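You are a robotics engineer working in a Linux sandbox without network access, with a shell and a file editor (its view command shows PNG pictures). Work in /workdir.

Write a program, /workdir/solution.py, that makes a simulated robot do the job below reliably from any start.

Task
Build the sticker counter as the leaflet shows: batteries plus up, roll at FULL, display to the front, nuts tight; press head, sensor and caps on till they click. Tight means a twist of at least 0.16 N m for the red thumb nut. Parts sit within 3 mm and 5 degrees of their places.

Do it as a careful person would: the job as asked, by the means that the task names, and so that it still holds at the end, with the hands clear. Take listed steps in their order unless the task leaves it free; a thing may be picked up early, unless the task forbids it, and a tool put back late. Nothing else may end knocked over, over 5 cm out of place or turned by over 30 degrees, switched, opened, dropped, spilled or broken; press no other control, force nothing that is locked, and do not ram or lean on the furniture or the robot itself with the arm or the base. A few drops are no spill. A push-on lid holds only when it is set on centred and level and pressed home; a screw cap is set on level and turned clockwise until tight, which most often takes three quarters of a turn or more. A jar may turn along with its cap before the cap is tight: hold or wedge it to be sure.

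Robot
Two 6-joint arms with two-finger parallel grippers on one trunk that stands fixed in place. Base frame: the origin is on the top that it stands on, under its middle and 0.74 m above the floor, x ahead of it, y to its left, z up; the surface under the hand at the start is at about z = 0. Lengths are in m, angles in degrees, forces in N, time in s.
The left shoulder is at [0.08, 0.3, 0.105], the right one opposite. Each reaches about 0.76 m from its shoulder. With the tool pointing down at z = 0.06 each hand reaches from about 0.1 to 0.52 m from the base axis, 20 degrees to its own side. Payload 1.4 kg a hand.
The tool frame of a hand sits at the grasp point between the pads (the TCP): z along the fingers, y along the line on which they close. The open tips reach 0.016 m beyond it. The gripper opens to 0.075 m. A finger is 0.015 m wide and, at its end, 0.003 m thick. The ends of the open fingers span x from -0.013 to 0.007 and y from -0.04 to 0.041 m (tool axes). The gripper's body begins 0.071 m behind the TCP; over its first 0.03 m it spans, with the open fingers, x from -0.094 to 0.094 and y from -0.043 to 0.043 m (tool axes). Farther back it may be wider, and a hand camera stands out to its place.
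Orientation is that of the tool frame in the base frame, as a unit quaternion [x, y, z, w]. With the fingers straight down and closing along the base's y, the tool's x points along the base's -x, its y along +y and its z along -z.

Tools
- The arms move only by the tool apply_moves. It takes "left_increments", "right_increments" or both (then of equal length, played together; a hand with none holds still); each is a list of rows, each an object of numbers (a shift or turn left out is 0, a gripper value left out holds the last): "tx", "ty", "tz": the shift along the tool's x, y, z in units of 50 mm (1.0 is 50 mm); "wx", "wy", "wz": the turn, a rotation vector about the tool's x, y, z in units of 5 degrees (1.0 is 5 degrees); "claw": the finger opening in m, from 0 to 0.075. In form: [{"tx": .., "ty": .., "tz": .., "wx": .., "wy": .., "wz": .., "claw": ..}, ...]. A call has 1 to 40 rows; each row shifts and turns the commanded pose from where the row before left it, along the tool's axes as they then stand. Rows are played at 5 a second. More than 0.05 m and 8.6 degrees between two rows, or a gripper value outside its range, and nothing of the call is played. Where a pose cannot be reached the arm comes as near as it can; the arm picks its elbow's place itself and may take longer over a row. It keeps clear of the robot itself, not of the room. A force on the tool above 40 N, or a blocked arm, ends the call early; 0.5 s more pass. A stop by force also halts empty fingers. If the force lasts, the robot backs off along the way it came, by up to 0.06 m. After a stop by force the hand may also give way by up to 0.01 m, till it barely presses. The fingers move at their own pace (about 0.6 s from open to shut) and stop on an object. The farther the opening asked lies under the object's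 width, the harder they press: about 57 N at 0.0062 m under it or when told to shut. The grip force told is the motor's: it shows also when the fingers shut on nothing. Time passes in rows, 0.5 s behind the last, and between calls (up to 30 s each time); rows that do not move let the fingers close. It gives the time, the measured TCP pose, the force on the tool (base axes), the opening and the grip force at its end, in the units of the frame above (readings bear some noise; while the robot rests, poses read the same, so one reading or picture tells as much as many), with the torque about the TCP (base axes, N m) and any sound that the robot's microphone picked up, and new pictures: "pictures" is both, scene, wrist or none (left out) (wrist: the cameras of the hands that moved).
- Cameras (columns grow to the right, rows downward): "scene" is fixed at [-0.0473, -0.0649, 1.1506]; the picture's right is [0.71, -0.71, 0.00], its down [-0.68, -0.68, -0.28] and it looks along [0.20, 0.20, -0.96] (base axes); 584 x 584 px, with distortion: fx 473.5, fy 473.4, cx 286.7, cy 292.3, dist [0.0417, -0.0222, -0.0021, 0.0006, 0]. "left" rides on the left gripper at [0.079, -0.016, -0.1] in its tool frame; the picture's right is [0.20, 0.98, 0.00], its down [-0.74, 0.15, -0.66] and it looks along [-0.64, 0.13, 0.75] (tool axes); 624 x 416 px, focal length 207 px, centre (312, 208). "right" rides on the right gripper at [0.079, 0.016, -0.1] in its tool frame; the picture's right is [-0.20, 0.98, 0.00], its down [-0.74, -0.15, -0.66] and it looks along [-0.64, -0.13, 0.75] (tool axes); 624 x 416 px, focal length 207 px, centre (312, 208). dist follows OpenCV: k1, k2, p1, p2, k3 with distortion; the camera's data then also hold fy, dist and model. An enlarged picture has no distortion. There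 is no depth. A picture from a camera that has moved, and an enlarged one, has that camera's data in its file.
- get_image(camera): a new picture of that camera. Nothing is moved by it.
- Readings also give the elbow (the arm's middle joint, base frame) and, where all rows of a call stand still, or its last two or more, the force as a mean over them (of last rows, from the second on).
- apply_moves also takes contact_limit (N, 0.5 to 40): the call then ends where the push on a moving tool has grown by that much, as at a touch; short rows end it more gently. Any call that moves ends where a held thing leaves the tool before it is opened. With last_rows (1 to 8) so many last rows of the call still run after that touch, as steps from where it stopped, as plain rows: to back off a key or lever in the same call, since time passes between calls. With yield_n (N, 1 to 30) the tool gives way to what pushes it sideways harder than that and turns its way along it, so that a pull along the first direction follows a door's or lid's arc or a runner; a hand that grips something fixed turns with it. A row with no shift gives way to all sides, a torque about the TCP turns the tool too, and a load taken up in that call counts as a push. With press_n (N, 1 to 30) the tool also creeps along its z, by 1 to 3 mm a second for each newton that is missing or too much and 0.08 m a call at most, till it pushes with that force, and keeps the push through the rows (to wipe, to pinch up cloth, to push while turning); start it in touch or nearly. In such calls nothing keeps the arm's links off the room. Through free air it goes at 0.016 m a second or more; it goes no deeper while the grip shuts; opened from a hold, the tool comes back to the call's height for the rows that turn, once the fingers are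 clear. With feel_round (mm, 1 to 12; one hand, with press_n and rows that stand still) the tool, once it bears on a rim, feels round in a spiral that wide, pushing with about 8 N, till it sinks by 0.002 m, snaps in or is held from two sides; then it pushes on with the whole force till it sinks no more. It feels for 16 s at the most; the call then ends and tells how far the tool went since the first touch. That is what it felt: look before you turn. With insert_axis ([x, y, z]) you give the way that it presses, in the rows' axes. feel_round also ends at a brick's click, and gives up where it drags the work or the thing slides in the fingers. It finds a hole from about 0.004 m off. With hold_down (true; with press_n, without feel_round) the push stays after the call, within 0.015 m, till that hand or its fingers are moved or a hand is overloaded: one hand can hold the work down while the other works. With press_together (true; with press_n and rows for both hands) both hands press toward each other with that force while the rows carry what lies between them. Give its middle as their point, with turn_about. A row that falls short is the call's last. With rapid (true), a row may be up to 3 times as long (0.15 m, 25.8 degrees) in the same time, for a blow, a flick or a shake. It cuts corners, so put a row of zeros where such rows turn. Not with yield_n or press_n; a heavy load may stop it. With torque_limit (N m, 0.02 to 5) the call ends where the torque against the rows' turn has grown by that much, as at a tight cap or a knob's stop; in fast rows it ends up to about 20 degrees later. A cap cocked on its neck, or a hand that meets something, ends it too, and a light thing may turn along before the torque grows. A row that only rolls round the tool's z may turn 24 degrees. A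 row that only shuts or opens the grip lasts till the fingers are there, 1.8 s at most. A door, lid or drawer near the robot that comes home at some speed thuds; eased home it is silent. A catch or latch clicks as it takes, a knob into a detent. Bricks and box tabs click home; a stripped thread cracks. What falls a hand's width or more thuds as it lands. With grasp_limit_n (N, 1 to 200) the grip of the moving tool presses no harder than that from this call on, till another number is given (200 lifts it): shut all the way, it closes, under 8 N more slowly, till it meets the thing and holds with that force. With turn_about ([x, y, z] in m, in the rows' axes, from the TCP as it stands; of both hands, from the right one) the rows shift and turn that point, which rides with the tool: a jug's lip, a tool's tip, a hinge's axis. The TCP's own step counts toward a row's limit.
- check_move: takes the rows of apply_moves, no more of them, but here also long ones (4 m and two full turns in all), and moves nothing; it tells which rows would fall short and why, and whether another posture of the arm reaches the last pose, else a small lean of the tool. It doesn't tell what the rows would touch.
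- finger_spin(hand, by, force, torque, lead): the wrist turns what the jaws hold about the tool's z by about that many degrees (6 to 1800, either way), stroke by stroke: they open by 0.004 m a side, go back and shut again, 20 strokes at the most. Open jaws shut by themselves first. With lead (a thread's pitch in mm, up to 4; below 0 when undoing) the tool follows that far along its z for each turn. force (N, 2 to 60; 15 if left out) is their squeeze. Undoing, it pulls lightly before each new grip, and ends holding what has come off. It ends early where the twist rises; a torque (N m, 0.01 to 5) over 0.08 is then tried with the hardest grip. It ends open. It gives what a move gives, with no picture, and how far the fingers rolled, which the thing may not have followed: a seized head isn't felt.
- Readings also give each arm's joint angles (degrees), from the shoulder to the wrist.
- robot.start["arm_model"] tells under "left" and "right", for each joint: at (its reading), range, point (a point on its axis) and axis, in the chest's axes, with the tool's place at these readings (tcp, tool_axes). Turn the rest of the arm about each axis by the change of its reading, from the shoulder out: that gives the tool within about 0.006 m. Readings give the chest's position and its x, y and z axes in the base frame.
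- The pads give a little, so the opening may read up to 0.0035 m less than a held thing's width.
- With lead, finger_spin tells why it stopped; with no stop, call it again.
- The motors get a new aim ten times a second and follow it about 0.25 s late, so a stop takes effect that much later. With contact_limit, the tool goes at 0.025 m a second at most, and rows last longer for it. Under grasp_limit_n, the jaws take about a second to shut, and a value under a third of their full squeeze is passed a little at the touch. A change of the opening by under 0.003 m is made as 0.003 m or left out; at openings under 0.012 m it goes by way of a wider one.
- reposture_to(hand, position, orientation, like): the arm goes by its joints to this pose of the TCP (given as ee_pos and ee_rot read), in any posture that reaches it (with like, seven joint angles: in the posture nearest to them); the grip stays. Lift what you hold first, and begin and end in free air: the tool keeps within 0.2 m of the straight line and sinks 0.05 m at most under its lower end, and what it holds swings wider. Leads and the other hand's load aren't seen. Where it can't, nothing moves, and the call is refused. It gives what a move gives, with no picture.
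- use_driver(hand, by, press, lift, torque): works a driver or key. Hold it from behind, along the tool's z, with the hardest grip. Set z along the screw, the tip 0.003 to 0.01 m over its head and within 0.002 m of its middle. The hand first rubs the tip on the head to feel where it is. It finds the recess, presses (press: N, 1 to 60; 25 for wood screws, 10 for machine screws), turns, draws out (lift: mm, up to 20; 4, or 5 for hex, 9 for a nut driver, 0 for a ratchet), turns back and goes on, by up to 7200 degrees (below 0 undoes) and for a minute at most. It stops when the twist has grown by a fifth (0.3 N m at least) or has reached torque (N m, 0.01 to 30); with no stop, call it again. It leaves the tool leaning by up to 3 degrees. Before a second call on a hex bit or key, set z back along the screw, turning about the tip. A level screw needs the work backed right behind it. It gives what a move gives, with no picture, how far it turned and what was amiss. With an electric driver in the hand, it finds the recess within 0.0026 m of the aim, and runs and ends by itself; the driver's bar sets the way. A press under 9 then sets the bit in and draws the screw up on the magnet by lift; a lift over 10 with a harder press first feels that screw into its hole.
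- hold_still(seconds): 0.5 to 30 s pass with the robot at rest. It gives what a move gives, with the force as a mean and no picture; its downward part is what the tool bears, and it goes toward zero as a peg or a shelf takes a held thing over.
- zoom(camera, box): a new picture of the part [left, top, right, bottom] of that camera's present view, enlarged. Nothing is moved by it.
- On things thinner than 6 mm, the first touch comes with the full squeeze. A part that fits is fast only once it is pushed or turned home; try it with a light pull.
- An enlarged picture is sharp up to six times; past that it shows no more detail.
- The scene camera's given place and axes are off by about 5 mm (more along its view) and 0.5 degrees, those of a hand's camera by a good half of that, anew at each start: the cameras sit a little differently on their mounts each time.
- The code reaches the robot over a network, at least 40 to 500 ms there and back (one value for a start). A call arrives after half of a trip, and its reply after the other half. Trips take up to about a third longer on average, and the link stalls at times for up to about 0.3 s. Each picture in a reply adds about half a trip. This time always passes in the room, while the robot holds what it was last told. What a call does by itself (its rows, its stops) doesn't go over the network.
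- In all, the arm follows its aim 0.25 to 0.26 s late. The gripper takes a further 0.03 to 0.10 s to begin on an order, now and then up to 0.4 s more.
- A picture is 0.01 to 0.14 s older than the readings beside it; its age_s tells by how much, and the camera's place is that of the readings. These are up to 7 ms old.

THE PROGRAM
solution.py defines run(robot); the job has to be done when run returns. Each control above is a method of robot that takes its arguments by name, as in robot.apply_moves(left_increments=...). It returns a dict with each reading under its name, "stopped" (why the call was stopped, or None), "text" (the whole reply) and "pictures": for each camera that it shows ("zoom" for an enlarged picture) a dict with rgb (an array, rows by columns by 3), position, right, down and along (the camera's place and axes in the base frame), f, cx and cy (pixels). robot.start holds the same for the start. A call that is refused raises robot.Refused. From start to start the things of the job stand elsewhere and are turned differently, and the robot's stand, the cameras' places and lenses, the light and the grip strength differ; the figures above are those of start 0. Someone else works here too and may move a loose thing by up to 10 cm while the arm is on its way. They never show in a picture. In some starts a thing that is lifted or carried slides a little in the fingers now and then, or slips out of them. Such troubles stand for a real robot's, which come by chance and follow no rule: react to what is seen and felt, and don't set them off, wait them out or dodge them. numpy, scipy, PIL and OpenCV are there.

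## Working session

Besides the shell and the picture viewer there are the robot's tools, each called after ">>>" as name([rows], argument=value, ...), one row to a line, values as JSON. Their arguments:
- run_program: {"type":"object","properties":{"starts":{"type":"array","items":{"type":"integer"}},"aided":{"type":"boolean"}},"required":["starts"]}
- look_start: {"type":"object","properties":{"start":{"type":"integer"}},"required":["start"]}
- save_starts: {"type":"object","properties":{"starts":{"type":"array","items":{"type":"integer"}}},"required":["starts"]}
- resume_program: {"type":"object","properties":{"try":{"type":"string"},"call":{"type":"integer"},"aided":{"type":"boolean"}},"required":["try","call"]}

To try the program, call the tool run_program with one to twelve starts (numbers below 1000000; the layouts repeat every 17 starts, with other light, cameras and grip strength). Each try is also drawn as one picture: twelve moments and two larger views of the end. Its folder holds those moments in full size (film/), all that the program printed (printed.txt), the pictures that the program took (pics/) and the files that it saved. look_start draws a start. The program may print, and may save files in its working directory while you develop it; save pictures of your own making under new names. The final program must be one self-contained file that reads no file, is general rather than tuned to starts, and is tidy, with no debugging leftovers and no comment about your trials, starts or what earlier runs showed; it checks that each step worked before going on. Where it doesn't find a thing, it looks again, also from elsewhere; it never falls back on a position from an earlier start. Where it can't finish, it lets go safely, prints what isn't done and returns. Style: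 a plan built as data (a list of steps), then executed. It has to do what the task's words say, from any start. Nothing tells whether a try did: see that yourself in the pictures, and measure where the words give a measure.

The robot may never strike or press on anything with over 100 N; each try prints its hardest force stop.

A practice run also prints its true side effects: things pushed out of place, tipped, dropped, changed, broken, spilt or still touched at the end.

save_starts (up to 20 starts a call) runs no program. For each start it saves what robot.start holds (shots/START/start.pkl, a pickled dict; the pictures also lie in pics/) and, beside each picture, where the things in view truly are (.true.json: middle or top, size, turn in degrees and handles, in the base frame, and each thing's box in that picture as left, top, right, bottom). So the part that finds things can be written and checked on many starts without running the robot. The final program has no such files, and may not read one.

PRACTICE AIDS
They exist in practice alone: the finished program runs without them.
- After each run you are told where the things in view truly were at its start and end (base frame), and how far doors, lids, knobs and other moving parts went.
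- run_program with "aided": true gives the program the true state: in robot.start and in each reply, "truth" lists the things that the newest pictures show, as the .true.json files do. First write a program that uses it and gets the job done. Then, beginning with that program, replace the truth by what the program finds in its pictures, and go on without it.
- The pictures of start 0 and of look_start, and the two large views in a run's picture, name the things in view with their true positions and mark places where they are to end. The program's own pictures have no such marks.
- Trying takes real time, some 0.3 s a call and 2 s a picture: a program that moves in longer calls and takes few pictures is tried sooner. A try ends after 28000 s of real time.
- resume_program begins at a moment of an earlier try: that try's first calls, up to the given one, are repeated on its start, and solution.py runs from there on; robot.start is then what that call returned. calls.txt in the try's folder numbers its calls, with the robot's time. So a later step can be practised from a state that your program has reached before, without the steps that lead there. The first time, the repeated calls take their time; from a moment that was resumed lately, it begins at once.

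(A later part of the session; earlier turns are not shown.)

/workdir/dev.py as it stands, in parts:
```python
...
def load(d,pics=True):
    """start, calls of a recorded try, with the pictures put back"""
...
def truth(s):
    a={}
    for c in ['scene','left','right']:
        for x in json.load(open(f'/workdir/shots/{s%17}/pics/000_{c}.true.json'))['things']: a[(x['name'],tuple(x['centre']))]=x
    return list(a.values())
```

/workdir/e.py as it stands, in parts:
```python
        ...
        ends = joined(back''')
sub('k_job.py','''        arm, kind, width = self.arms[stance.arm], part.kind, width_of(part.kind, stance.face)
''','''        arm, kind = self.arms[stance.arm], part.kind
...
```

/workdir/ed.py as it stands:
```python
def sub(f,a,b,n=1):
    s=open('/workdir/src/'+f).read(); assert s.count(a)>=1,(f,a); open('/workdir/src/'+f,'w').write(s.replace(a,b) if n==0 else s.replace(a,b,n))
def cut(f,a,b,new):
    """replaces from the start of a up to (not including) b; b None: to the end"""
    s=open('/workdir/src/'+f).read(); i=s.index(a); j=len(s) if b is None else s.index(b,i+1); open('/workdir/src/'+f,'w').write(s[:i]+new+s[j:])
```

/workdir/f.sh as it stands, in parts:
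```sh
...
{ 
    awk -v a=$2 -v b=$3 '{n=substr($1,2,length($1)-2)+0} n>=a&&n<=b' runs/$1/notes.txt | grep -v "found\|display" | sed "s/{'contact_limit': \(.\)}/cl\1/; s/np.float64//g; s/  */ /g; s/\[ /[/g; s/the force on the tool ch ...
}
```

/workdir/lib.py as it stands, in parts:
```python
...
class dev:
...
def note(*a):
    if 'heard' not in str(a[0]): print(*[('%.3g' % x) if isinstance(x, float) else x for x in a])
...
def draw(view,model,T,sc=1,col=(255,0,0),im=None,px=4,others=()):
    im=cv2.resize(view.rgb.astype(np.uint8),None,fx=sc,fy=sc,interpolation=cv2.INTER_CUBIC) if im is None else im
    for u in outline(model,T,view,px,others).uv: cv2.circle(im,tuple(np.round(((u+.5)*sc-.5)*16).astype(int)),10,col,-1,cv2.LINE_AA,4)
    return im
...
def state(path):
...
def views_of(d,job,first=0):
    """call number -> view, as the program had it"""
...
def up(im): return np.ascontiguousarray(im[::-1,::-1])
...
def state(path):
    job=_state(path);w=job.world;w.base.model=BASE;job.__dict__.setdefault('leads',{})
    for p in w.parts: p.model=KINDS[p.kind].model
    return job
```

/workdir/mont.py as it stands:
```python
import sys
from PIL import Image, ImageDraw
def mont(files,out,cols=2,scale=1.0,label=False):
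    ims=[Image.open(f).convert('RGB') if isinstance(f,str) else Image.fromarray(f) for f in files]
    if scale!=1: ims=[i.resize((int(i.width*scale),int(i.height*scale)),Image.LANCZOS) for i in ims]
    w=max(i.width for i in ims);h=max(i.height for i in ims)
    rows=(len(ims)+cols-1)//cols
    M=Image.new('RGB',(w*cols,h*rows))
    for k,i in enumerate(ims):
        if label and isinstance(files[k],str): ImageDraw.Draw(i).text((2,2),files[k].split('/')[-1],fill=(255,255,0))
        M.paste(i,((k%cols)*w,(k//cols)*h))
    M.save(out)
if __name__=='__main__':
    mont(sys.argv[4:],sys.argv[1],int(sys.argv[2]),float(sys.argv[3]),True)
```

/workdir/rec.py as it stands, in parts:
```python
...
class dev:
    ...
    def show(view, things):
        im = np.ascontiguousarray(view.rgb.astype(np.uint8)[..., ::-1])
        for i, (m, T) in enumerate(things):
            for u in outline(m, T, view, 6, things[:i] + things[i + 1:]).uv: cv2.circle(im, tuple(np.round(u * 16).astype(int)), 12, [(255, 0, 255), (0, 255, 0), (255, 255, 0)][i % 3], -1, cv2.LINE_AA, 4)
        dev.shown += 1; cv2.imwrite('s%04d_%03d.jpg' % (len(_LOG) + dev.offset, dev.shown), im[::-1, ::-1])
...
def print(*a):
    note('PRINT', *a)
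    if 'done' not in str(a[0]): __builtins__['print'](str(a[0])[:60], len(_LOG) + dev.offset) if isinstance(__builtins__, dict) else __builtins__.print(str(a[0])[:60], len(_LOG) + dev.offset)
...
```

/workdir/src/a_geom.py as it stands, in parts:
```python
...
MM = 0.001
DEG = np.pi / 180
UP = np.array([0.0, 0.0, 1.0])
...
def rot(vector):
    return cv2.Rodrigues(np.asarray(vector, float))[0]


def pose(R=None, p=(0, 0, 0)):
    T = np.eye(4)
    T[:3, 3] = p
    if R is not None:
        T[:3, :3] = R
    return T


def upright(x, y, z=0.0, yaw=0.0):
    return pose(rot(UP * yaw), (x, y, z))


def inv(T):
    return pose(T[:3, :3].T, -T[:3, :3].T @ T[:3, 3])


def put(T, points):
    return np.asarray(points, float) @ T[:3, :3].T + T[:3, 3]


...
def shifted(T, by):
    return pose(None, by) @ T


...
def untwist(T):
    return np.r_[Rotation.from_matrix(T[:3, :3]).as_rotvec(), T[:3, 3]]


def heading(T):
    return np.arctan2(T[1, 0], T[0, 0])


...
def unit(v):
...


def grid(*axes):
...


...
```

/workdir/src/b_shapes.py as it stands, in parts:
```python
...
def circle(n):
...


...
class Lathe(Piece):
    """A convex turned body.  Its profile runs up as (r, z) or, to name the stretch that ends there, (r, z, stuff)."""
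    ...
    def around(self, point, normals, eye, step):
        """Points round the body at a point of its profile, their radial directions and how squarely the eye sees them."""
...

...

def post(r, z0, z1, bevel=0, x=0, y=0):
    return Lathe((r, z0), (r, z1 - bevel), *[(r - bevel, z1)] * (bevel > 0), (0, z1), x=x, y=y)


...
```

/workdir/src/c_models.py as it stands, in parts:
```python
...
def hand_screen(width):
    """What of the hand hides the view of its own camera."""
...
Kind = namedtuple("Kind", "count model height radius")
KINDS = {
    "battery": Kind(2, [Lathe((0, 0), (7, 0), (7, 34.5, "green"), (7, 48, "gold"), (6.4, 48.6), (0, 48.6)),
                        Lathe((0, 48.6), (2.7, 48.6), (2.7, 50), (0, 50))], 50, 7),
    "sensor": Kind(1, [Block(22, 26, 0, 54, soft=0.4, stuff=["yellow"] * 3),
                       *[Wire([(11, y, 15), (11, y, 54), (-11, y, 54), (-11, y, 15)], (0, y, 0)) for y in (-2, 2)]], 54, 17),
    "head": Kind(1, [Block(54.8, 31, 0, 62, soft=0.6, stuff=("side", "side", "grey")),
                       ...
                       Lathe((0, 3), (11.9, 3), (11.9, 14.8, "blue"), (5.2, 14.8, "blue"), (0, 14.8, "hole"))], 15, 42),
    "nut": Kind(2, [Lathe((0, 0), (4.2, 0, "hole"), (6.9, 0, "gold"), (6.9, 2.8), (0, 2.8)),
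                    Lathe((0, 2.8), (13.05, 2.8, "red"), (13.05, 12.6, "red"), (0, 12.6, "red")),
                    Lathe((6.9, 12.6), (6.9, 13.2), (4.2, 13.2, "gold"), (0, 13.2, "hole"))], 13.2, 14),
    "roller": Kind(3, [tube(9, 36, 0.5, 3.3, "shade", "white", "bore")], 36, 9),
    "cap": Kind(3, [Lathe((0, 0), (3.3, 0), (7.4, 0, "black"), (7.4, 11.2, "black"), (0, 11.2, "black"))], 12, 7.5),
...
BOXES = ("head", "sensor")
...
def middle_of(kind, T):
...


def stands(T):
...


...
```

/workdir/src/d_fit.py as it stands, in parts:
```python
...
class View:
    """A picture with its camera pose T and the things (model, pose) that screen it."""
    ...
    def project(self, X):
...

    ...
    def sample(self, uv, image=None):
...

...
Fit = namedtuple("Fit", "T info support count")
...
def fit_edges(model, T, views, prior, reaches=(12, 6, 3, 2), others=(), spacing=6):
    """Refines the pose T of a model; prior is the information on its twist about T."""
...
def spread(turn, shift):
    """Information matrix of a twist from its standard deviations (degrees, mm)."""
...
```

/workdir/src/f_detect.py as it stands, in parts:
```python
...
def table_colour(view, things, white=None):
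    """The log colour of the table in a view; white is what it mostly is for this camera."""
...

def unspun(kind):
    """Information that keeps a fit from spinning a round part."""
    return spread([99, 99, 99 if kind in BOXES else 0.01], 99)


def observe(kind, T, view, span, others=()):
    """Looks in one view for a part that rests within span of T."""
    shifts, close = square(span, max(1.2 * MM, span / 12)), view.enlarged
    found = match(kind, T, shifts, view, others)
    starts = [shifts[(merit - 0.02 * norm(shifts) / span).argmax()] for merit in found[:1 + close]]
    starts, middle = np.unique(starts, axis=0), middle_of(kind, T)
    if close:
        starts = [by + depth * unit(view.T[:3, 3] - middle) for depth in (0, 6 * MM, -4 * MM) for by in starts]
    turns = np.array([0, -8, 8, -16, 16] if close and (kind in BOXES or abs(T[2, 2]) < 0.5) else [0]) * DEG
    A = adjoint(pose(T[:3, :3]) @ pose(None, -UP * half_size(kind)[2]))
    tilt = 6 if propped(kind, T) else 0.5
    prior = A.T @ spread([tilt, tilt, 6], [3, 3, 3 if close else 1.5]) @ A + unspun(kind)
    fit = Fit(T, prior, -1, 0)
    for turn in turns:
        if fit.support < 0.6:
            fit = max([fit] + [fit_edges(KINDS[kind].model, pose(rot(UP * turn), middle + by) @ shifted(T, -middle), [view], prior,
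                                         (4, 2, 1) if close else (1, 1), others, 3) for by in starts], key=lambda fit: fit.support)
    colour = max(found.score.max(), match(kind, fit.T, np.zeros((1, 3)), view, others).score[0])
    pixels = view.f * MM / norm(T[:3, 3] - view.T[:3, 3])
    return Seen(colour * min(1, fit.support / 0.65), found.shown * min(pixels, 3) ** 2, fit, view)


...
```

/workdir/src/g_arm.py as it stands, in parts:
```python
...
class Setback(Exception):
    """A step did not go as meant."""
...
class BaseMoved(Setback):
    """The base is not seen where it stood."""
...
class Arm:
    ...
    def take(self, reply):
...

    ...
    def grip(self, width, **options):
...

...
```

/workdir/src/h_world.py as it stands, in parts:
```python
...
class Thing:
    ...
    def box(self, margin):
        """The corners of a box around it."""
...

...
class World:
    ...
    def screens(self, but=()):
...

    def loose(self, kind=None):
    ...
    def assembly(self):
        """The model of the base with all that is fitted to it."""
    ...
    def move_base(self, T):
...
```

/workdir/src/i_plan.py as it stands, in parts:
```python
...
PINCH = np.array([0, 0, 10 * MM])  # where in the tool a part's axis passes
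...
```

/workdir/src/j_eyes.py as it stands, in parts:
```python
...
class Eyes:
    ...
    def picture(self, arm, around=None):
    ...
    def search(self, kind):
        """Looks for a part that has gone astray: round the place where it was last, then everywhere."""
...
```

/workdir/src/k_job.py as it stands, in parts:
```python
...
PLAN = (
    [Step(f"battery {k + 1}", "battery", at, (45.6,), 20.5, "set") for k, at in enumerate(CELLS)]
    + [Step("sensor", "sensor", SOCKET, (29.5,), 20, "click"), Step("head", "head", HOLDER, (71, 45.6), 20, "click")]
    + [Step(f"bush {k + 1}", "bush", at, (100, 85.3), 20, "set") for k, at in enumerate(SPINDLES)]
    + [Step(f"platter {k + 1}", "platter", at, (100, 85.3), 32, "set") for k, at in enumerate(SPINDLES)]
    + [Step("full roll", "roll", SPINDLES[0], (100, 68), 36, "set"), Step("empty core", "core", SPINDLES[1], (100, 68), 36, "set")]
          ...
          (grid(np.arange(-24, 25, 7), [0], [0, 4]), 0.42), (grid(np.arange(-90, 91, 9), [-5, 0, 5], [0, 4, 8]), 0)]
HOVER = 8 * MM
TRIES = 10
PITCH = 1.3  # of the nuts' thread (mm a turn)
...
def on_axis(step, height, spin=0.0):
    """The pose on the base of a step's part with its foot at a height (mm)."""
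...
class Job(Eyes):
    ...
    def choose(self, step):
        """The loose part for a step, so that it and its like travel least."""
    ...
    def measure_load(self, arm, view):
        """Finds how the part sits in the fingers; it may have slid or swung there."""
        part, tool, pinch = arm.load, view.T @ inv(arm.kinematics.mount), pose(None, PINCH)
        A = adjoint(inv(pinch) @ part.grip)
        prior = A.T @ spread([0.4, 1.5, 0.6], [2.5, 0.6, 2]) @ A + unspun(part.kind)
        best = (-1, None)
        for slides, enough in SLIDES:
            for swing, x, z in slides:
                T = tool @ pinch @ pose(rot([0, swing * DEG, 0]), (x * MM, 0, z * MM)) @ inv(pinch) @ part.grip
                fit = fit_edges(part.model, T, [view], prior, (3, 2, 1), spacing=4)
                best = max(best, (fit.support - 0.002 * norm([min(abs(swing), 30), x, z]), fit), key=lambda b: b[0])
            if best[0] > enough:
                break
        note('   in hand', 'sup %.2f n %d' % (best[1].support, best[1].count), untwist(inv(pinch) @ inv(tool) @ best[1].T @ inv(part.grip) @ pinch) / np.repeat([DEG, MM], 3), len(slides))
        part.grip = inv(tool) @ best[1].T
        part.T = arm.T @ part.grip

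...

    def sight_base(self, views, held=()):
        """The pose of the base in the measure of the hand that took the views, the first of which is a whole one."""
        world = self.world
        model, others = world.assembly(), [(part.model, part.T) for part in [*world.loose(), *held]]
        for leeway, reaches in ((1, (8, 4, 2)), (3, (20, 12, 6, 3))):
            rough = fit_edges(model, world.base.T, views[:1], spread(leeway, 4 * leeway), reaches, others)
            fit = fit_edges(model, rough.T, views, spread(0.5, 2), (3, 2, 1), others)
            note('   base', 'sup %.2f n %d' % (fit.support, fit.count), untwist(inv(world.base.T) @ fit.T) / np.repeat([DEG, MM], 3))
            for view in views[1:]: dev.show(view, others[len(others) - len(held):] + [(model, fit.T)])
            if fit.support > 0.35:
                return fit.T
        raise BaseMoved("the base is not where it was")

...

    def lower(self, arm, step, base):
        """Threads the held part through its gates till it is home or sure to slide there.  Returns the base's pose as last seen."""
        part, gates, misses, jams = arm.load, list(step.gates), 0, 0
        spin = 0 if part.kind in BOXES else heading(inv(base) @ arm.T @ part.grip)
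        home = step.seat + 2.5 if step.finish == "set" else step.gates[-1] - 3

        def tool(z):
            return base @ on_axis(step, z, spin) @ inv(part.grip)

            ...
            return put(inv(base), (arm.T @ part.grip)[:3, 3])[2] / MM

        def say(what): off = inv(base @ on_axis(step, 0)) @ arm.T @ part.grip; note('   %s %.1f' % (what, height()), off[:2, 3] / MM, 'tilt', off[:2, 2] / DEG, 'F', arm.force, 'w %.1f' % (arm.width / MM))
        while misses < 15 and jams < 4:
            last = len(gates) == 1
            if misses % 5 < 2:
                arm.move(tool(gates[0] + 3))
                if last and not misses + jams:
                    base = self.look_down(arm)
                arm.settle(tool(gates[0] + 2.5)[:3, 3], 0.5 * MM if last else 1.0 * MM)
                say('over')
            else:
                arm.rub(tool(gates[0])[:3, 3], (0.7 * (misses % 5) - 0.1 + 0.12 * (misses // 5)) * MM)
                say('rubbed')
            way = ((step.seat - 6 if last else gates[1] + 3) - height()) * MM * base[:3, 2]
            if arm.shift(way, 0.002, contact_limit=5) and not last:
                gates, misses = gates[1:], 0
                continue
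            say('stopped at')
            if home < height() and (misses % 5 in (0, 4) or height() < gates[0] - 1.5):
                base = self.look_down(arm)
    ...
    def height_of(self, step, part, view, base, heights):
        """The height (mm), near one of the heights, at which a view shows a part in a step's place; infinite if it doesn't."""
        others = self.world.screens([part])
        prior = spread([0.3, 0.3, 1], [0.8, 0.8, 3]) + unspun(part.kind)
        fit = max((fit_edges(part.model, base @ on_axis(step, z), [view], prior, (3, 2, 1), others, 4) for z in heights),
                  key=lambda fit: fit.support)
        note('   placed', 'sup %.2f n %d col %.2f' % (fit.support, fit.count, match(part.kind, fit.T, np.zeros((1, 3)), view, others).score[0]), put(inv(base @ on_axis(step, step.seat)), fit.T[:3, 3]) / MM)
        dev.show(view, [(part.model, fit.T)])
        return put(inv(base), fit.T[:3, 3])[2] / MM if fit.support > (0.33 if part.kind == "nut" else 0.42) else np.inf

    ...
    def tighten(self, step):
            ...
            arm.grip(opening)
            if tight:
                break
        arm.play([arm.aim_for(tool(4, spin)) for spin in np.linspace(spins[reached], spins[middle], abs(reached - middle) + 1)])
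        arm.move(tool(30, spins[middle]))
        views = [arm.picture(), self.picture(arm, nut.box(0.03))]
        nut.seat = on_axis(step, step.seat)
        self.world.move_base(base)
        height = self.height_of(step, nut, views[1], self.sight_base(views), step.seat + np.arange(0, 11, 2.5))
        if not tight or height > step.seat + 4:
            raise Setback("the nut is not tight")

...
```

View /workdir/v/a.png

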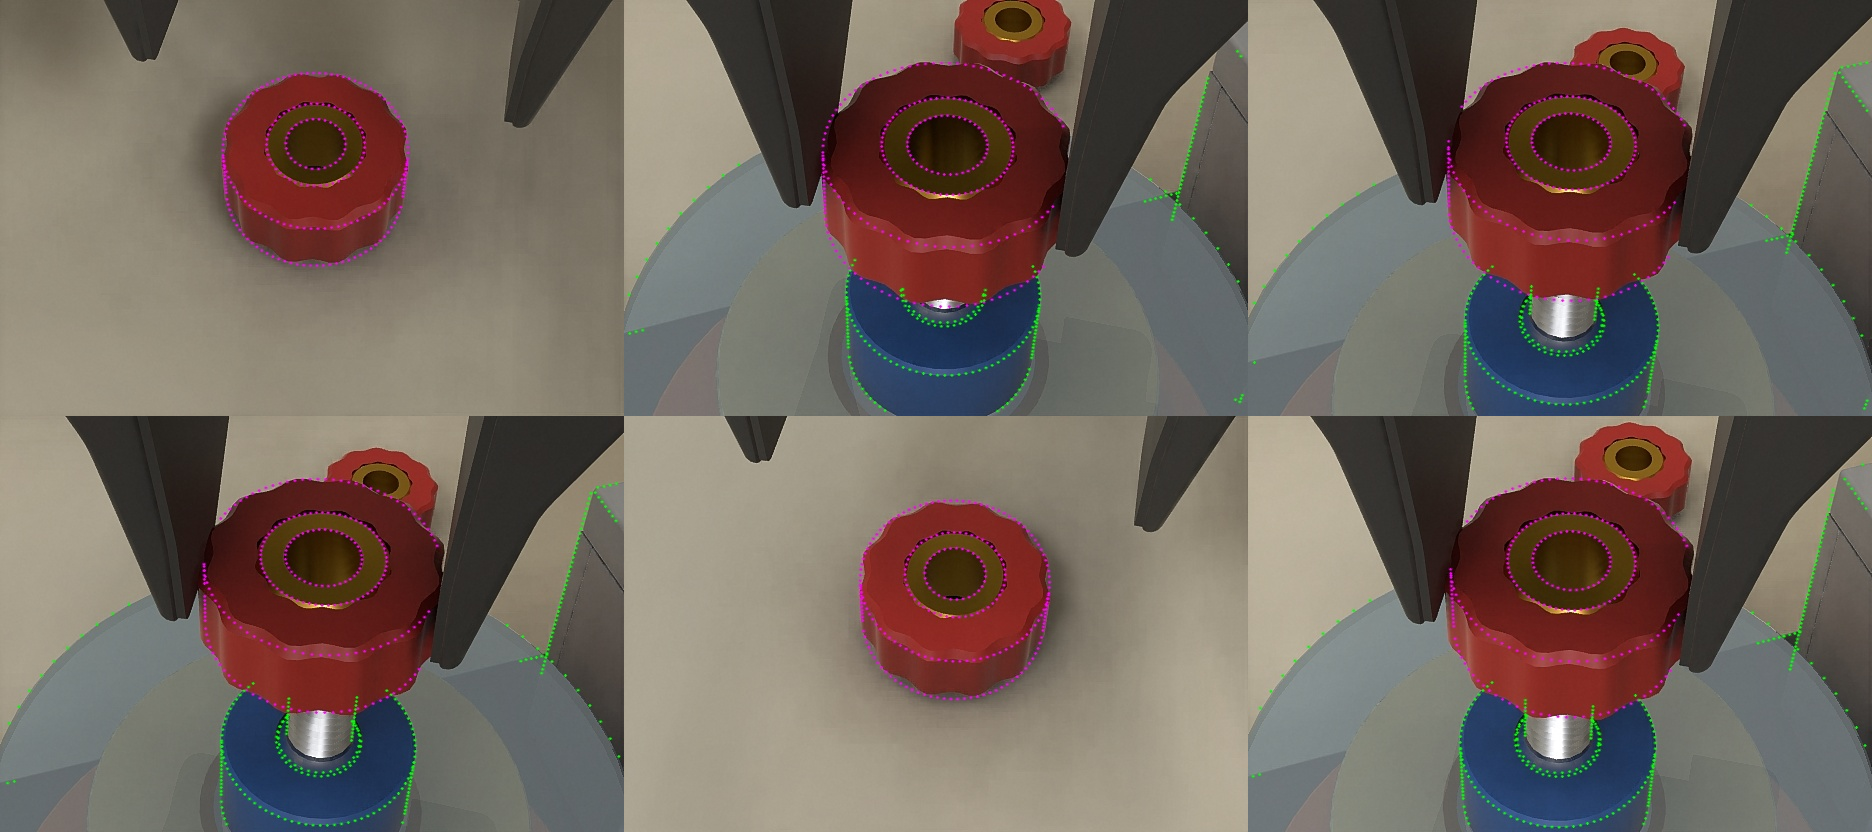

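```bash
cd /workdir; cat > t.py <<'E'
import lib,re
from lib import *
lib.note=lambda *a:0
C=[]
for d in sorted(glob.glob('runs/025_start*')):
    job=state(d+'/state12.pkl');txt=open(d+'/notes.txt').read();txt=txt[txt.index('NUT 1'):txt.index('ROLLER 1')]
    V,log=views_of(d,job,job.calls)
    for blk in txt.split('gripped')[1:]:
        hand=re.findall(r'\[(\d+)\]    in hand',blk.split('placed')[0].split('SETBACK')[0])
        v=V[int(hand[0])];tool=v.tool
        R=rot(UP*heading(tool))
        best=None
        for z in (-3,0,3):
          for x in (-3,0,3):
            T=pose(R,put(tool,PINCH+[x*MM,0,0])-UP*(9+z)*MM);f=fit_edges(KINDS['nut'].model,T,[v],spread([2,2,.01],3),(6,3,2,1),spacing=4)
            if best is None or f.support>best.support: best=f
        v.arm=None;C.append((d[-2:],int(hand[0]),v,best.T));print(d[-2:],hand[0],'%.2f'%best.support,(inv(tool)@best.T)[:3,3]/MM,v.f)
pickle.dump([(a,b,v.__dict__|{'screens':[(0,v.screens[0][1])]},T) for a,b,v,T in C],open('v/nuts.pkl','wb'))
ims=[]
for s,n,v,T in C[::3][:8]:
    g=grid(np.arange(-16,16,.07),np.arange(-16,16,.07),[12.6])*MM;k=int(len(g)**.5+.5)
    im=v.sample(v.project(put(T,g)).reshape(k,k,2));im=(255*(im/im.max())**.6).astype(np.uint8).copy()
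    for r in (4.2,6.9,13.05): 
        for a in circle(36): cv2.circle(im,(int((16+r*a[0])/.07),int((16+r*a[1])/.07)),1,(0,255,0),-1)
    ims.append(im)
cv2.imwrite('v/a.png',np.vstack([np.hstack(ims[:4]),np.hstack(ims[4:8])])[...,::-1])
E
python3 t.py
```

```text
49 380 0.49 [-1.81  0.51 23.82] 1154.3
49 461 0.50 [-0.35  1.35 21.27] 1243.1
50 443 0.50 [ 1.65  0.1  22.23] 1243.1
50 601 0.55 [ 3.44  0.48 24.72] 1243.1
50 618 0.53 [ 3.03 -0.35 18.99] 1231.3
51 405 0.51 [-0.2   0.02 20.92] 1243.1
51 505 0.54 [ 2.81  0.05 22.92] 1231.3
52 401 0.51 [ 1.35 -0.19 22.78] 1243.1
52 491 0.54 [ 0.92 -0.18 21.  ] 1243.1
53 373 0.45 [-0.52 -0.14 22.54] 1197.1
53 464 0.50 [-0.77 -0.23 23.78] 1231.3
54 403 0.47 [-0.26 -0.23 22.59] 1231.3
54 489 0.56 [ 2.47 -0.15 20.59] 1243.1
55 654 0.51 [ 3.25 -0.46 18.15] 1231.3
55 746 0.51 [ 2.57  0.01 22.84] 1149.2
56 403 0.48 [ 1.17 -0.2  21.81] 1243.1
56 493 0.51 [ 1.15 -0.08 21.93] 1243.1
56 581 0.57 [ 2.87 -0.31 23.42] 1197.1
57 374 0.51 [ 0.7  -0.18 21.88] 1213.9
57 491 0.56 [ 4.99 -0.34 19.81] 1243.1
58 434 0.49 [-1.09 -0.34 23.7 ] 1231.3
58 564 0.55 [ 0.89 -0.46 20.02] 1243.1
59 409 0.56 [ 0.69  0.22 23.31] 1243.1
59 494 0.52 [ 0.43  0.21 21.02] 1243.1
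60 390 0.47 [-0.49  0.13 21.36] 1243.1
60 476 0.55 [ 4.58  0.06 16.47] 1243.1
```

View /workdir/v/a.png

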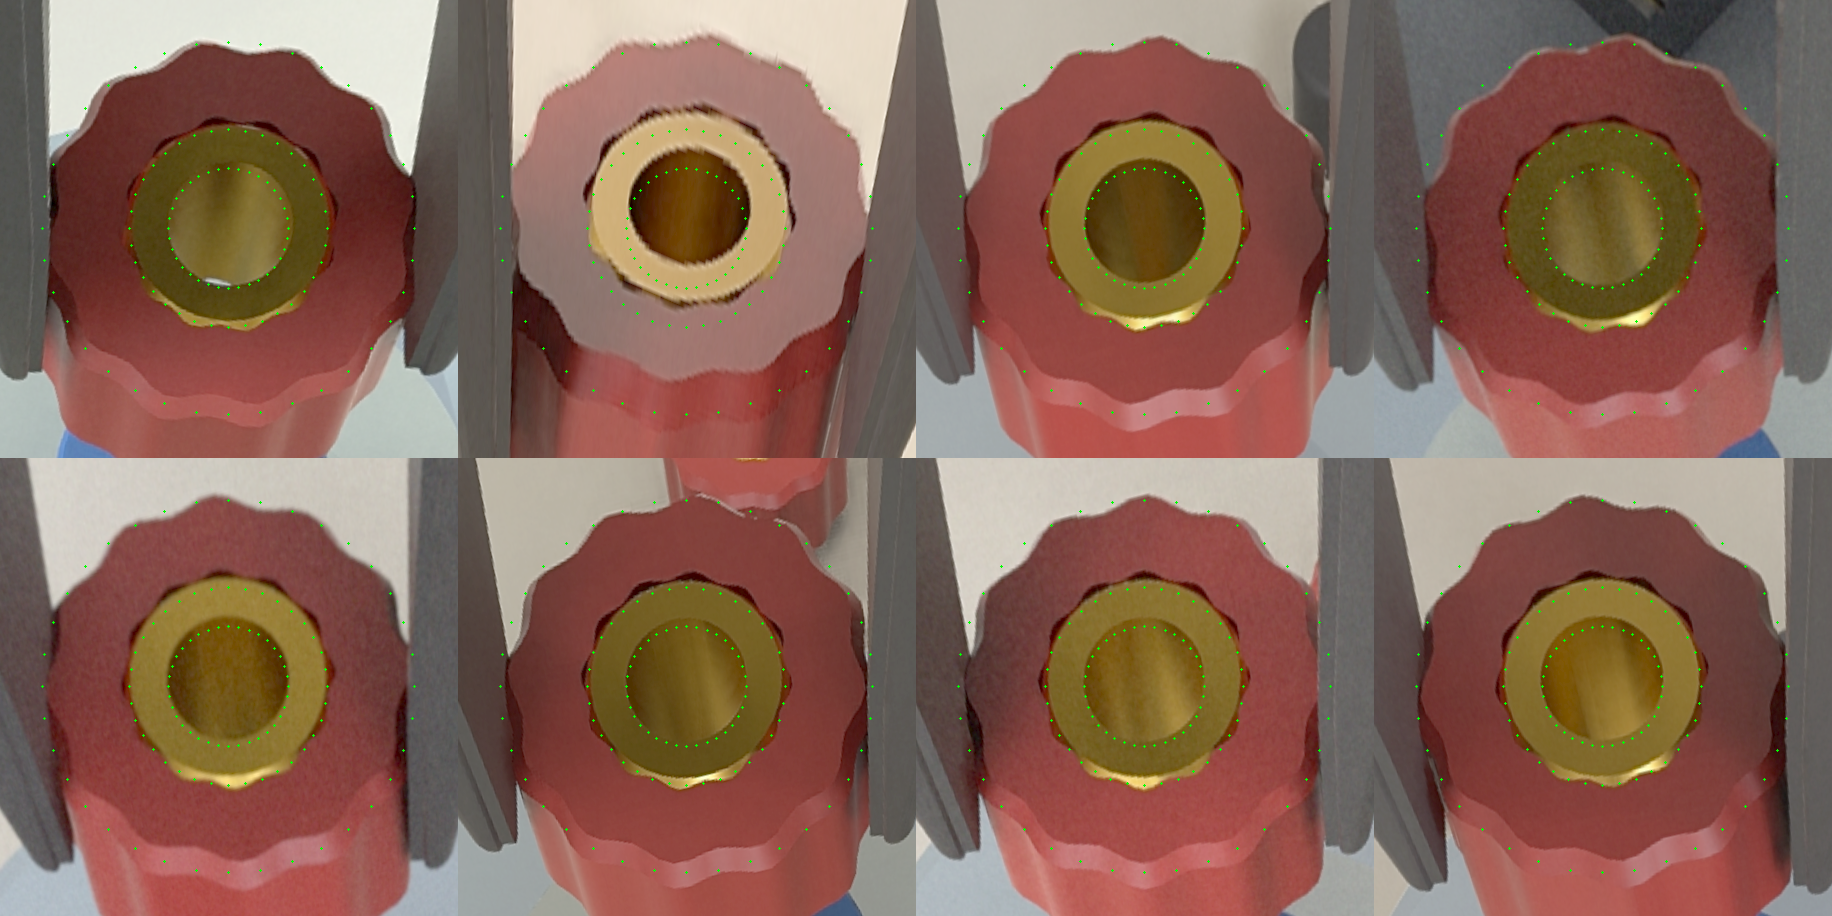

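```bash
cd /workdir; python3 - <<'E'
from dev import *
print([ (x['name'],x.get('size')) for x in truth(0) if 'nut' in x['name']])
from ed import *
sub('b_shapes.py','''def post(r, z0''','''class Fluted(Lathe):
    """A turned body whose radius swells and shrinks by a share, twelve times round."""

    def __init__(self, share, *profile):
        super().__init__(*profile)
        self.share = share

    def edges(self, eye, step):
        for k in range(1, len(self.normals)):
            X, N, facing = self.around(self.profile[k], self.normals[k - 1:k + 1], eye, step)
            X = X + N * self.profile[k, 0] * self.share * np.cos(12 * np.arctan2(N[:, 1:2], N[:, :1]))
            D = unit(np.cross(UP, N) - N * 12 * self.share * np.sin(12 * np.arctan2(N[:, 1:2], N[:, :1])))
            yield X[facing > 0.1], D[facing > 0.1], N[facing > 0.1]


def post(r, z0''')
E
cat > t.py <<'E'
import lib,re,sys
from lib import *
from scipy.optimize import minimize
C=[]
for s,n,vd,T in pickle.load(open('v/nuts.pkl','rb')):
    v=View.__new__(View);v.__dict__.update(vd);v.screens=[(hand_screen(v.width),v.screens[0][1])]
    if (s,n)!=('50',601): C.append((s,n,v,T))
def model(p):
    R,a,c,ch,zt,zb,rg,rh=p
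    return [Lathe((0, 0), (4.2, 0, "hole"), (6.9, 0, "gold"), (6.9, zb), (0, zb)),
            Fluted(a,(0, zb), (R-c, zb, "red"),(R,zb+ch), (R, zt-ch, "red"),(R-c,zt), (0, zt, "red")),
            Lathe((rg, zt), (rg, 13.2), (rh, 13.2, "gold"), (0, 13.2, "hole"))]
p=np.array([13.1,.03,.7,.8,13.,2.8,6.9,4.2]);prior=spread([2,2,10],3)
def first(p):
    m=model(p);return [max((fit_edges(m,T@upright(0,0,0,k*DEG),[v],prior,(4,3,2,1),spacing=4) for k in (0,7.5,15,22.5)),key=lambda f:f.support) for s,n,v,T in C]
F=first(p);print(np.array([f.support for f in F]))
def sc(p):
    m=model(p);return [fit_edges(m,f.T,[c[2]],prior,(2,1),spacing=4) for f,c in zip(F,C)]
for rnd in range(3):
    for k,st in ((1,.004),(2,.15),(3,.2),(4,.15),(5,.25),(6,.07),(7,.05)):
        r=[]
        for by in (-1,0,1):
            q=p.copy();q[k]+=by*st/(1+rnd/2)
            if k==1: q[0]=13.5/(1+q[1])
            if q[4]>13.19: q[4]=13.19
            G=sc(q);r.append((np.mean([g.support for g in G]),q,G))
        b=max(r,key=lambda r:r[0]);p,F=b[1],b[2]
    print(p*100,'%.3f'%b[0],flush=True)
F=first(p)
for f,(s,n,v,T) in zip(F,C): print(s,n,'%.2f'%f.support,(inv(v.tool)@f.T)[:3,3]/MM,((inv(v.tool)@f.T)-(inv(v.tool)@T))[:3,3]/MM)
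ims=[draw(c[2],model(p),f.T,px=6,col=(0,255,0)) for f,c in list(zip(F,C))[::4][:6]]
cv2.imwrite('v/a.png',np.vstack([np.hstack([up(i) for i in ims[k:k+3]]) for k in (0,3)])[...,::-1])
E
time python3 t.py
```

```text
[('red thumb nut', [0.028, 0.026, 0.013]), ('red thumb nut', [0.028, 0.026, 0.013])]
[0.58 0.55 0.56 0.57 0.6  0.59 0.59 0.59 0.56 0.58 0.57 0.57 0.55 0.6  0.57 0.59 0.6  0.59 0.57 0.58 0.57 0.61 0.59 0.58 0.62]
[1310.68    3.     85.     60.   1315.    255.    683.    425.  ] 0.704
[1310.68    3.     75.     60.   1315.    238.33  683.    428.33] 0.709
[1308.14    3.2    75.     70.   1319.    238.33  679.5   428.33] 0.713
49 380 0.70 [-0.63  0.45 22.55] [ 1.19 -0.06 -1.27]
49 461 0.70 [-3.29 -0.03 24.47] [-2.93 -1.38  3.2 ]
50 443 0.70 [ 0.83 -0.19 23.22] [-0.82 -0.28  0.99]
50 618 0.73 [ 3.01 -0.27 19.03] [-0.02  0.08  0.04]
51 405 0.70 [-0.79 -0.21 21.6 ] [-0.59 -0.23  0.68]
51 505 0.74 [ 1.75 -0.12 24.2 ] [-1.06 -0.17  1.28]
52 401 0.70 [ 0.57 -0.38 23.63] [-0.78 -0.19  0.85]
52 491 0.73 [ 2.18 -0.29 19.68] [ 1.26 -0.11 -1.31]
53 373 0.66 [-1.83 -0.4  23.89] [-1.32 -0.26  1.35]
53 464 0.72 [ 0.26 -0.33 22.62] [ 1.02 -0.1  -1.15]
54 403 0.67 [-0.48 -0.16 22.87] [-0.22  0.07  0.28]
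54 489 0.73 [ 2.4  -0.15 20.64] [-0.07 -0.    0.05]
55 654 0.71 [ 2.56 -0.26 18.92] [-0.69  0.2   0.77]
55 746 0.73 [ 2.37 -0.1  23.13] [-0.19 -0.12  0.29]
56 403 0.70 [-0.14 -0.36 23.34] [-1.31 -0.16  1.53]
56 493 0.72 [-0.04 -0.25 23.27] [-1.19 -0.18  1.34]
56 581 0.74 [ 2.3  -0.36 24.11] [-0.57 -0.05  0.69]
57 374 0.72 [-0.32 -0.34 23.02] [-1.02 -0.16  1.14]
57 491 0.73 [ 4.47 -0.34 20.42] [-0.52 -0.    0.61]
58 434 0.70 [-0.15 -0.34 22.65] [ 0.95 -0.   -1.05]
58 564 0.73 [ 0.59 -0.44 20.35] [-0.3   0.03  0.34]
59 409 0.73 [ 1.06  0.29 22.9 ] [ 0.37  0.07 -0.41]
59 494 0.73 [-0.92  0.28 22.52] [-1.35  0.07  1.49]
60 390 0.71 [-1.41  0.3  22.34] [-0.92  0.17  0.99]
60 476 0.72 [ 5.21  0.27 15.86] [ 0.63  0.21 -0.61]
real	0m29.077s
user	0m28.541s
sys	0m0.256s
```

View /workdir/v/a.png

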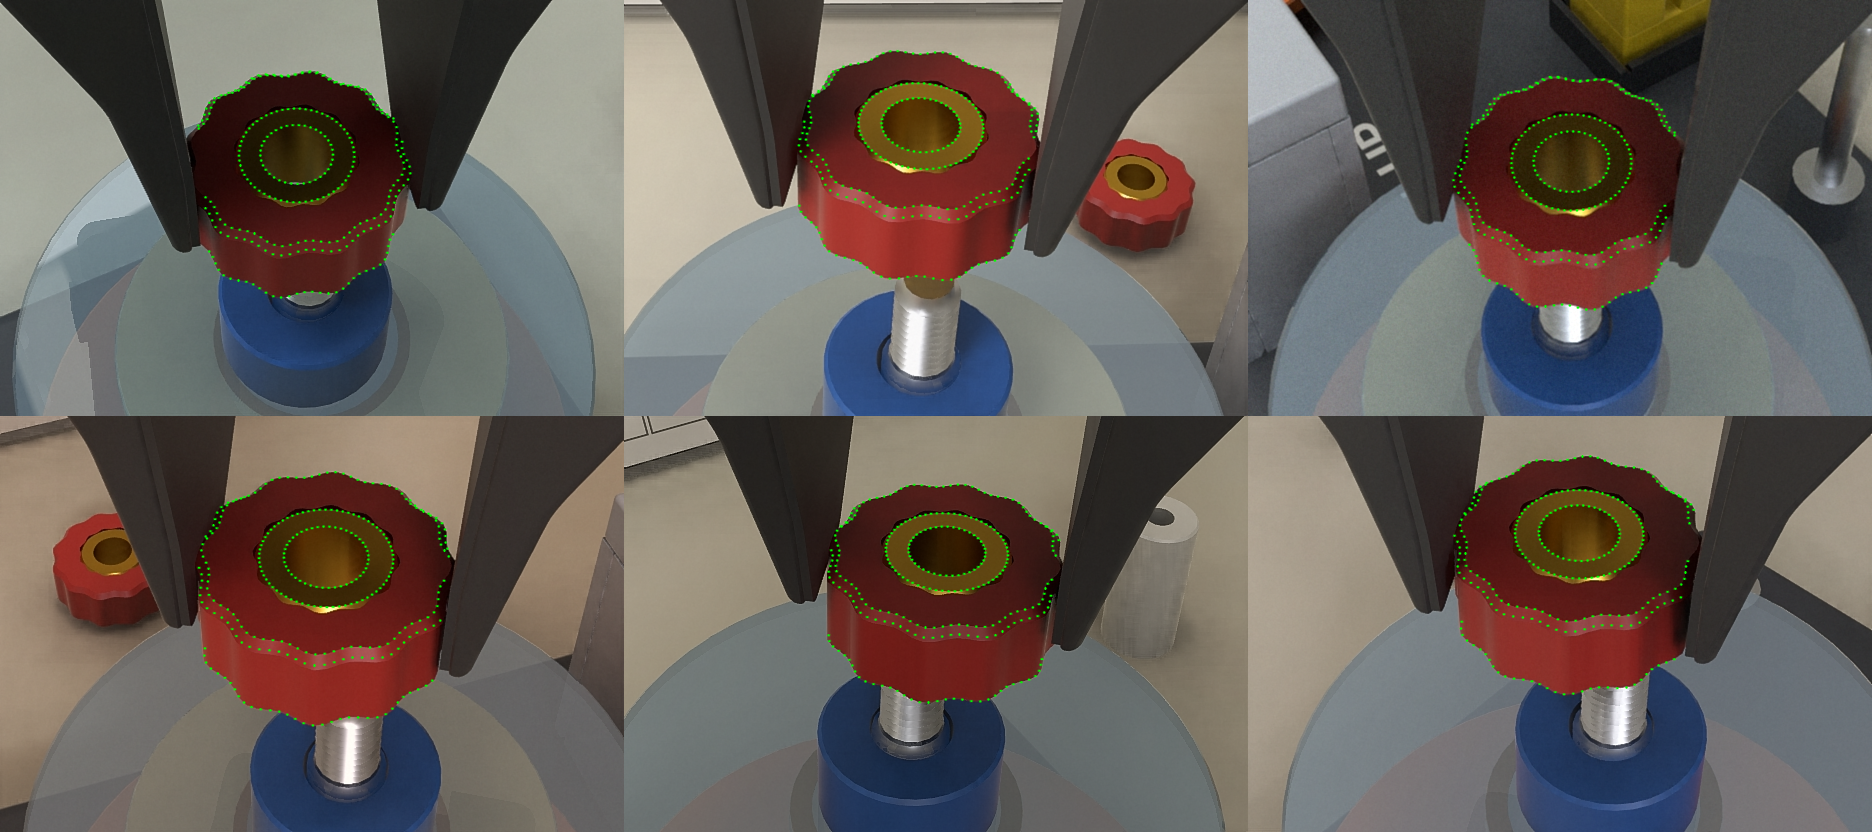

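```bash
cd /workdir; python3 - <<'E'
from ed import *
cut('c_models.py','''    "nut": Kind(2,''','''    "roller": Kind''','''    "nut": Kind(2, [Lathe((0, 0), (4.2, 0, "hole"), (6.8, 0, "gold"), (6.8, 2.4), (0, 2.4)),
                    Fluted(0.032, (0, 2.4), (12.35, 2.4, "red"), (13.1, 3.1), (13.1, 12.5, "red"), (12.35, 13.2), (0, 13.2, "red")),
                    Lathe((6.8, 13.1), (6.8, 13.2), (4.28, 13.2, "gold"), (0, 13.2, "hole"))], 13.2, 14),
''')
cut('f_detect.py','def unspun(kind):','def observe(','''def fit_part(kind, T, view, prior, reaches, others=(), spacing=4):
    """Refines the pose T of a part in one view.  A round part keeps its spin, though a close view has to meet a nut's flutes."""
    def fit(start, prior):
        return fit_edges(KINDS[kind].model, start, [view], prior, reaches, others, spacing)

    if kind != "nut" or not view.enlarged:
        return fit(T, prior + spread([99, 99, 99 if kind in BOXES else 0.01], 99))
    prior = prior - 0.99 * np.outer(prior[2], prior[2]) / prior[2, 2]
    best = max((fit(T @ upright(0, 0, 0, spin * DEG), prior) for spin in (0, 10, -10)), key=lambda fit: fit.support)
    return best._replace(T=best.T @ upright(0, 0, 0, -heading(inv(T) @ best.T)))


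''')
sub('f_detect.py',"@ A + unspun(kind)\n","@ A\n")
sub('f_detect.py','''[fit_edges(KINDS[kind].model, pose(rot(UP * turn), middle + by) @ shifted(T, -middle), [view], prior,
                                         (4, 2, 1)''','''[fit_part(kind, pose(rot(UP * turn), middle + by) @ shifted(T, -middle), view, prior,
                                        (4, 2, 1)''')
sub('k_job.py',"@ A + unspun(part.kind)\n","@ A\n")
sub('k_job.py',"fit_edges(part.model, T, [view], prior, (3, 2, 1), spacing=4)","fit_part(part.kind, T, view, prior, (3, 2, 1))")
sub('k_job.py','''        prior = spread([0.3, 0.3, 1], [0.8, 0.8, 3]) + unspun(part.kind)
        fit = max((fit_edges(part.model, base @ on_axis(step, z), [view], prior, (3, 2, 1), others, 4) for z in heights),
''','''        prior = spread([0.3, 0.3, 1], [0.8, 0.8, 3])
        fit = max((fit_part(part.kind, base @ on_axis(step, z), view, prior, (3, 2, 1), others) for z in heights),
''')
sub('k_job.py','''fit.support > (0.33 if part.kind == "nut" else 0.42)''','fit.support > 0.42')
cut('k_job.py','    def sight_base(','    def lower(','''    def sight_base(self, views, held=(), last=None):
        """The pose of the base in the measure of the hand that took the views, the first of which is a whole one.
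        last: where that hand saw it just before."""
        world, best = self.world, Fit(None, None, 0, 0)
        model, others = world.assembly(), [(part.model, part.T) for part in [*world.loose(), *held]]
        for x, y, leeway in BASE_SHIFTS:
            T = (world.base.T if last is None else last) @ upright(x * MM, y * MM)
            rough = fit_edges(model, T, views[:1], spread(leeway, 4 * leeway), (8, 4, 2) if leeway == 1 else (20, 12, 6, 3), others)
            best = max(best, fit_edges(model, rough.T, views, spread(0.5, 2), (3, 2, 1), others), key=lambda fit: fit.support)
            if best.support > 0.62:
                break
        note('   base', 'sup %.2f n %d' % (best.support, best.count), untwist(inv(world.base.T) @ best.T) / np.repeat([DEG, MM], 3), x, y, leeway)
        for view in views[1:]: dev.show(view, others[len(others) - len(held):] + [(model, best.T)])
        if best.support < 0.35:
            raise BaseMoved("the base is not where it was")
        return best.T

    def look_down(self, arm, last=None):
        """Measures the held part and, in the same view, the base under it."""
        part = arm.load
        part.T = arm.T @ part.grip
        views = [arm.picture(), arm.picture(np.r_[part.box(0.004), [part.T[:3, 3] - 0.035 * UP]])]
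        self.measure_load(arm, views[1])
        if not stands(part.T):
            raise Setback(f"the {part.kind} has swung in the fingers")
        return self.sight_base(views, [part], last)

''')
sub('k_job.py','''                    base = self.look_down(arm)
                arm.settle''','''                    base = self.look_down(arm, base)
                arm.settle''')
sub('k_job.py','''                base = self.look_down(arm)
                say('seen')''','''                base = self.look_down(arm, base)
                say('seen')''')
sub('k_job.py',"(0.7 * (misses % 5) - 0.1 + 0.12 * (misses // 5)) * MM","(0.7 * (misses % 5) - 0.1) * (1 + 0.35 * (misses // 5)) * MM")
sub('k_job.py','''HOVER = 8 * MM
''','''# Where else the base may be, to a hand's measure (mm), and how widely it is sought from there.
BASE_SHIFTS = [(0, 0, 1), (5, 0, 1), (-5, 0, 1), (0, 5, 1), (0, -5, 1), (0, 0, 3)]
HOVER = 8 * MM
''')
sub('k_job.py','''self.sight_base(views), step.seat + np.arange''','''self.sight_base(views, last=base), step.seat + np.arange''')
E
grep -n unspun src/*; cat > t.py <<'E'
import lib,re,sys
from lib import *
lib.note=lambda *a:0
for d in sorted(glob.glob('runs/025_start*'))[int(sys.argv[1])::2]:
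    txt=open(d+'/notes.txt').read()
    for k,(a,b) in enumerate((('NUT 1','NUT 2'),('NUT 2','ROLLER 1'))):
        job=state(d+'/state%d.pkl'%(12+k));w=job.world;step=PLAN[12+k];blk=txt[txt.index(a):txt.index(b)]
        V,log=views_of(d,job,job.calls)
        if 'SETBACK' in blk and d[-2:]!='56': continue
        blk=blk.split('SETBACK')[0]
        part=job.subject=job.choose(step);n=int(re.search(r'\[(\d+)\]    hover',blk).group(1));v=V[n];v.white=table_colour(v,w.screens(),v.arm.white)
        f=observe('nut',part.T,v,.01,w.screens([part])).fit;old=re.search(r'hover 0 sup (\S+) \[(.*?)\]',blk).groups()
        out='%s hover %.2f z %.1f (old %s)'%(d[-2:],f.support,f.T[2,3]/MM,old[1].split()[2])
        arm=v.arm;g=int(re.search(r'\[(\d+)\]    gripped',blk).group(1));arm.take(log[g-1][2]);part.grip=inv(arm.T)@f.T;part.grip[1,3]-=middle_of('nut',part.grip)[1];arm.load=part;base=None
        seen=[int(x) for x in re.findall(r'\[(\d+)\]    seen',blk)]
        for n in [int(x) for x in re.findall(r'\[(\d+)\]    in hand',blk)][:5]:
            arm.read=V[n].read;job.measure_load(arm,V[n]);base=job.sight_base([V[n-1],V[n]],[part],base)
            if n in seen: out+=' seen %s'%((inv(base@on_axis(step,0))@part.T)[:3,3]/MM).round(1)
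        st=re.findall(r'\[(\d+)\]    stopped at (\S+)',blk)[-1]
        if float(st[1])<98:
            arm.take(log[int(st[0])-1][2]);o=inv(base@on_axis(step,0))@arm.T@part.grip;ax=unit((inv(base)@arm.T)[:2,0])
            out+=' IN z %.1f along x %.1f'%(o[2,3]/MM,o[:2,3]@ax/MM)
            pl=[int(x) for x in re.findall(r'\[(\d+)\]    placed',blk)];part.grip=None;part.T=base@on_axis(step,94)
            for n,hs in zip(pl,([94,91,97],86+np.arange(0,11,2.5))):
                v=V[n];v.white=table_colour(v,w.screens(),v.arm.white)
                if n==pl[-1]: part.seat=on_axis(step,86);w.move_base(w.base.T);base=job.sight_base([V[n-1],v])
                F=[fit_part('nut',base@on_axis(step,z),v,spread([.3,.3,1],[.8,.8,3]),(3,2,1),w.screens([part])) for z in hs];f=max(F,key=lambda f:f.support)
                out+=' placed %.2f %.1f'%(f.support,put(inv(base),f.T[:3,3])[2]/MM)
        print(out,flush=True)
E
(OMP_NUM_THREADS=1 python3 t.py 0 > v/o1.txt 2>&1 & OMP_NUM_THREADS=1 python3 t.py 1 > v/o2.txt 2>&1; wait); cat v/o1.txt v/o2.txt
```

```text
49 hover 0.60 z 6.2 (old 8.3) IN z 96.7 along x 1.1 placed 0.63 97.9 placed 0.68 89.1
49 hover 0.62 z 6.7 (old 9.1) IN z 96.4 along x 2.5 placed 0.60 97.0 placed 0.65 88.4
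51 hover 0.68 z 1.7 (old 4.) seen [ -0.5   0.8 102.2] IN z 95.8 along x 0.9 placed 0.64 96.2 placed 0.64 88.8
51 hover 0.66 z 2.7 (old 5.1) IN z 95.9 along x 1.3 placed 0.62 96.3 placed 0.68 88.3
53 hover 0.58 z 3.2 (old 5.8) seen [ -2.    2.1 102.3] IN z 96.6 along x 1.2 placed 0.60 97.4 placed 0.65 88.6
53 hover 0.62 z 3.0 (old 4.2) IN z 96.3 along x 1.2 placed 0.57 96.9 placed 0.65 88.3
55 hover 0.65 z 1.8 (old 0.9) seen [  1.2  -0.2 102.5] IN z 95.7 along x 1.1 placed 0.61 96.1 placed 0.64 88.2
55 hover 0.65 z 1.3 (old 3.2) IN z 95.2 along x 2.2 placed 0.64 95.1 placed 0.63 88.7
57 hover 0.63 z 2.1 (old 4.6) seen [ -0.6   1.5 102.4] seen [  0.1   0.5 101.6] seen [  0.2   1.1 101.8] IN z 95.5 along x 0.8 placed 0.62 95.8 placed 0.63 89.0
57 hover 0.65 z 1.9 (old 1.2) seen [  0.1   0.9 102. ] IN z 95.7 along x 1.6 placed 0.61 95.5 placed 0.69 88.3
59 hover 0.63 z 3.6 (old 5.6) IN z 96.1 along x 1.6 placed 0.64 96.6 placed 0.67 88.8
59 hover 0.61 z 3.2 (old 5.) seen [ -0.   -2.1 100.6] IN z 96.2 along x 1.4 placed 0.62 96.7 placed 0.63 88.5
50 hover 0.63 z 2.1 (old 4.7) seen [ -1.2   1.8 100.6] seen [-1.6  1.5 96.1] seen [-1.6  1.9 96.3] IN z 95.9 along x 1.4 placed 0.62 96.6 placed 0.65 88.8
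Traceback (most recent call last):
  File "/workdir/t.py", line 17, in <module>
    arm.read=V[n].read;job.measure_load(arm,V[n]);base=job.sight_base([V[n-1],V[n]],[part],base)
                                                                       ~^^^^^
KeyError: 600
```

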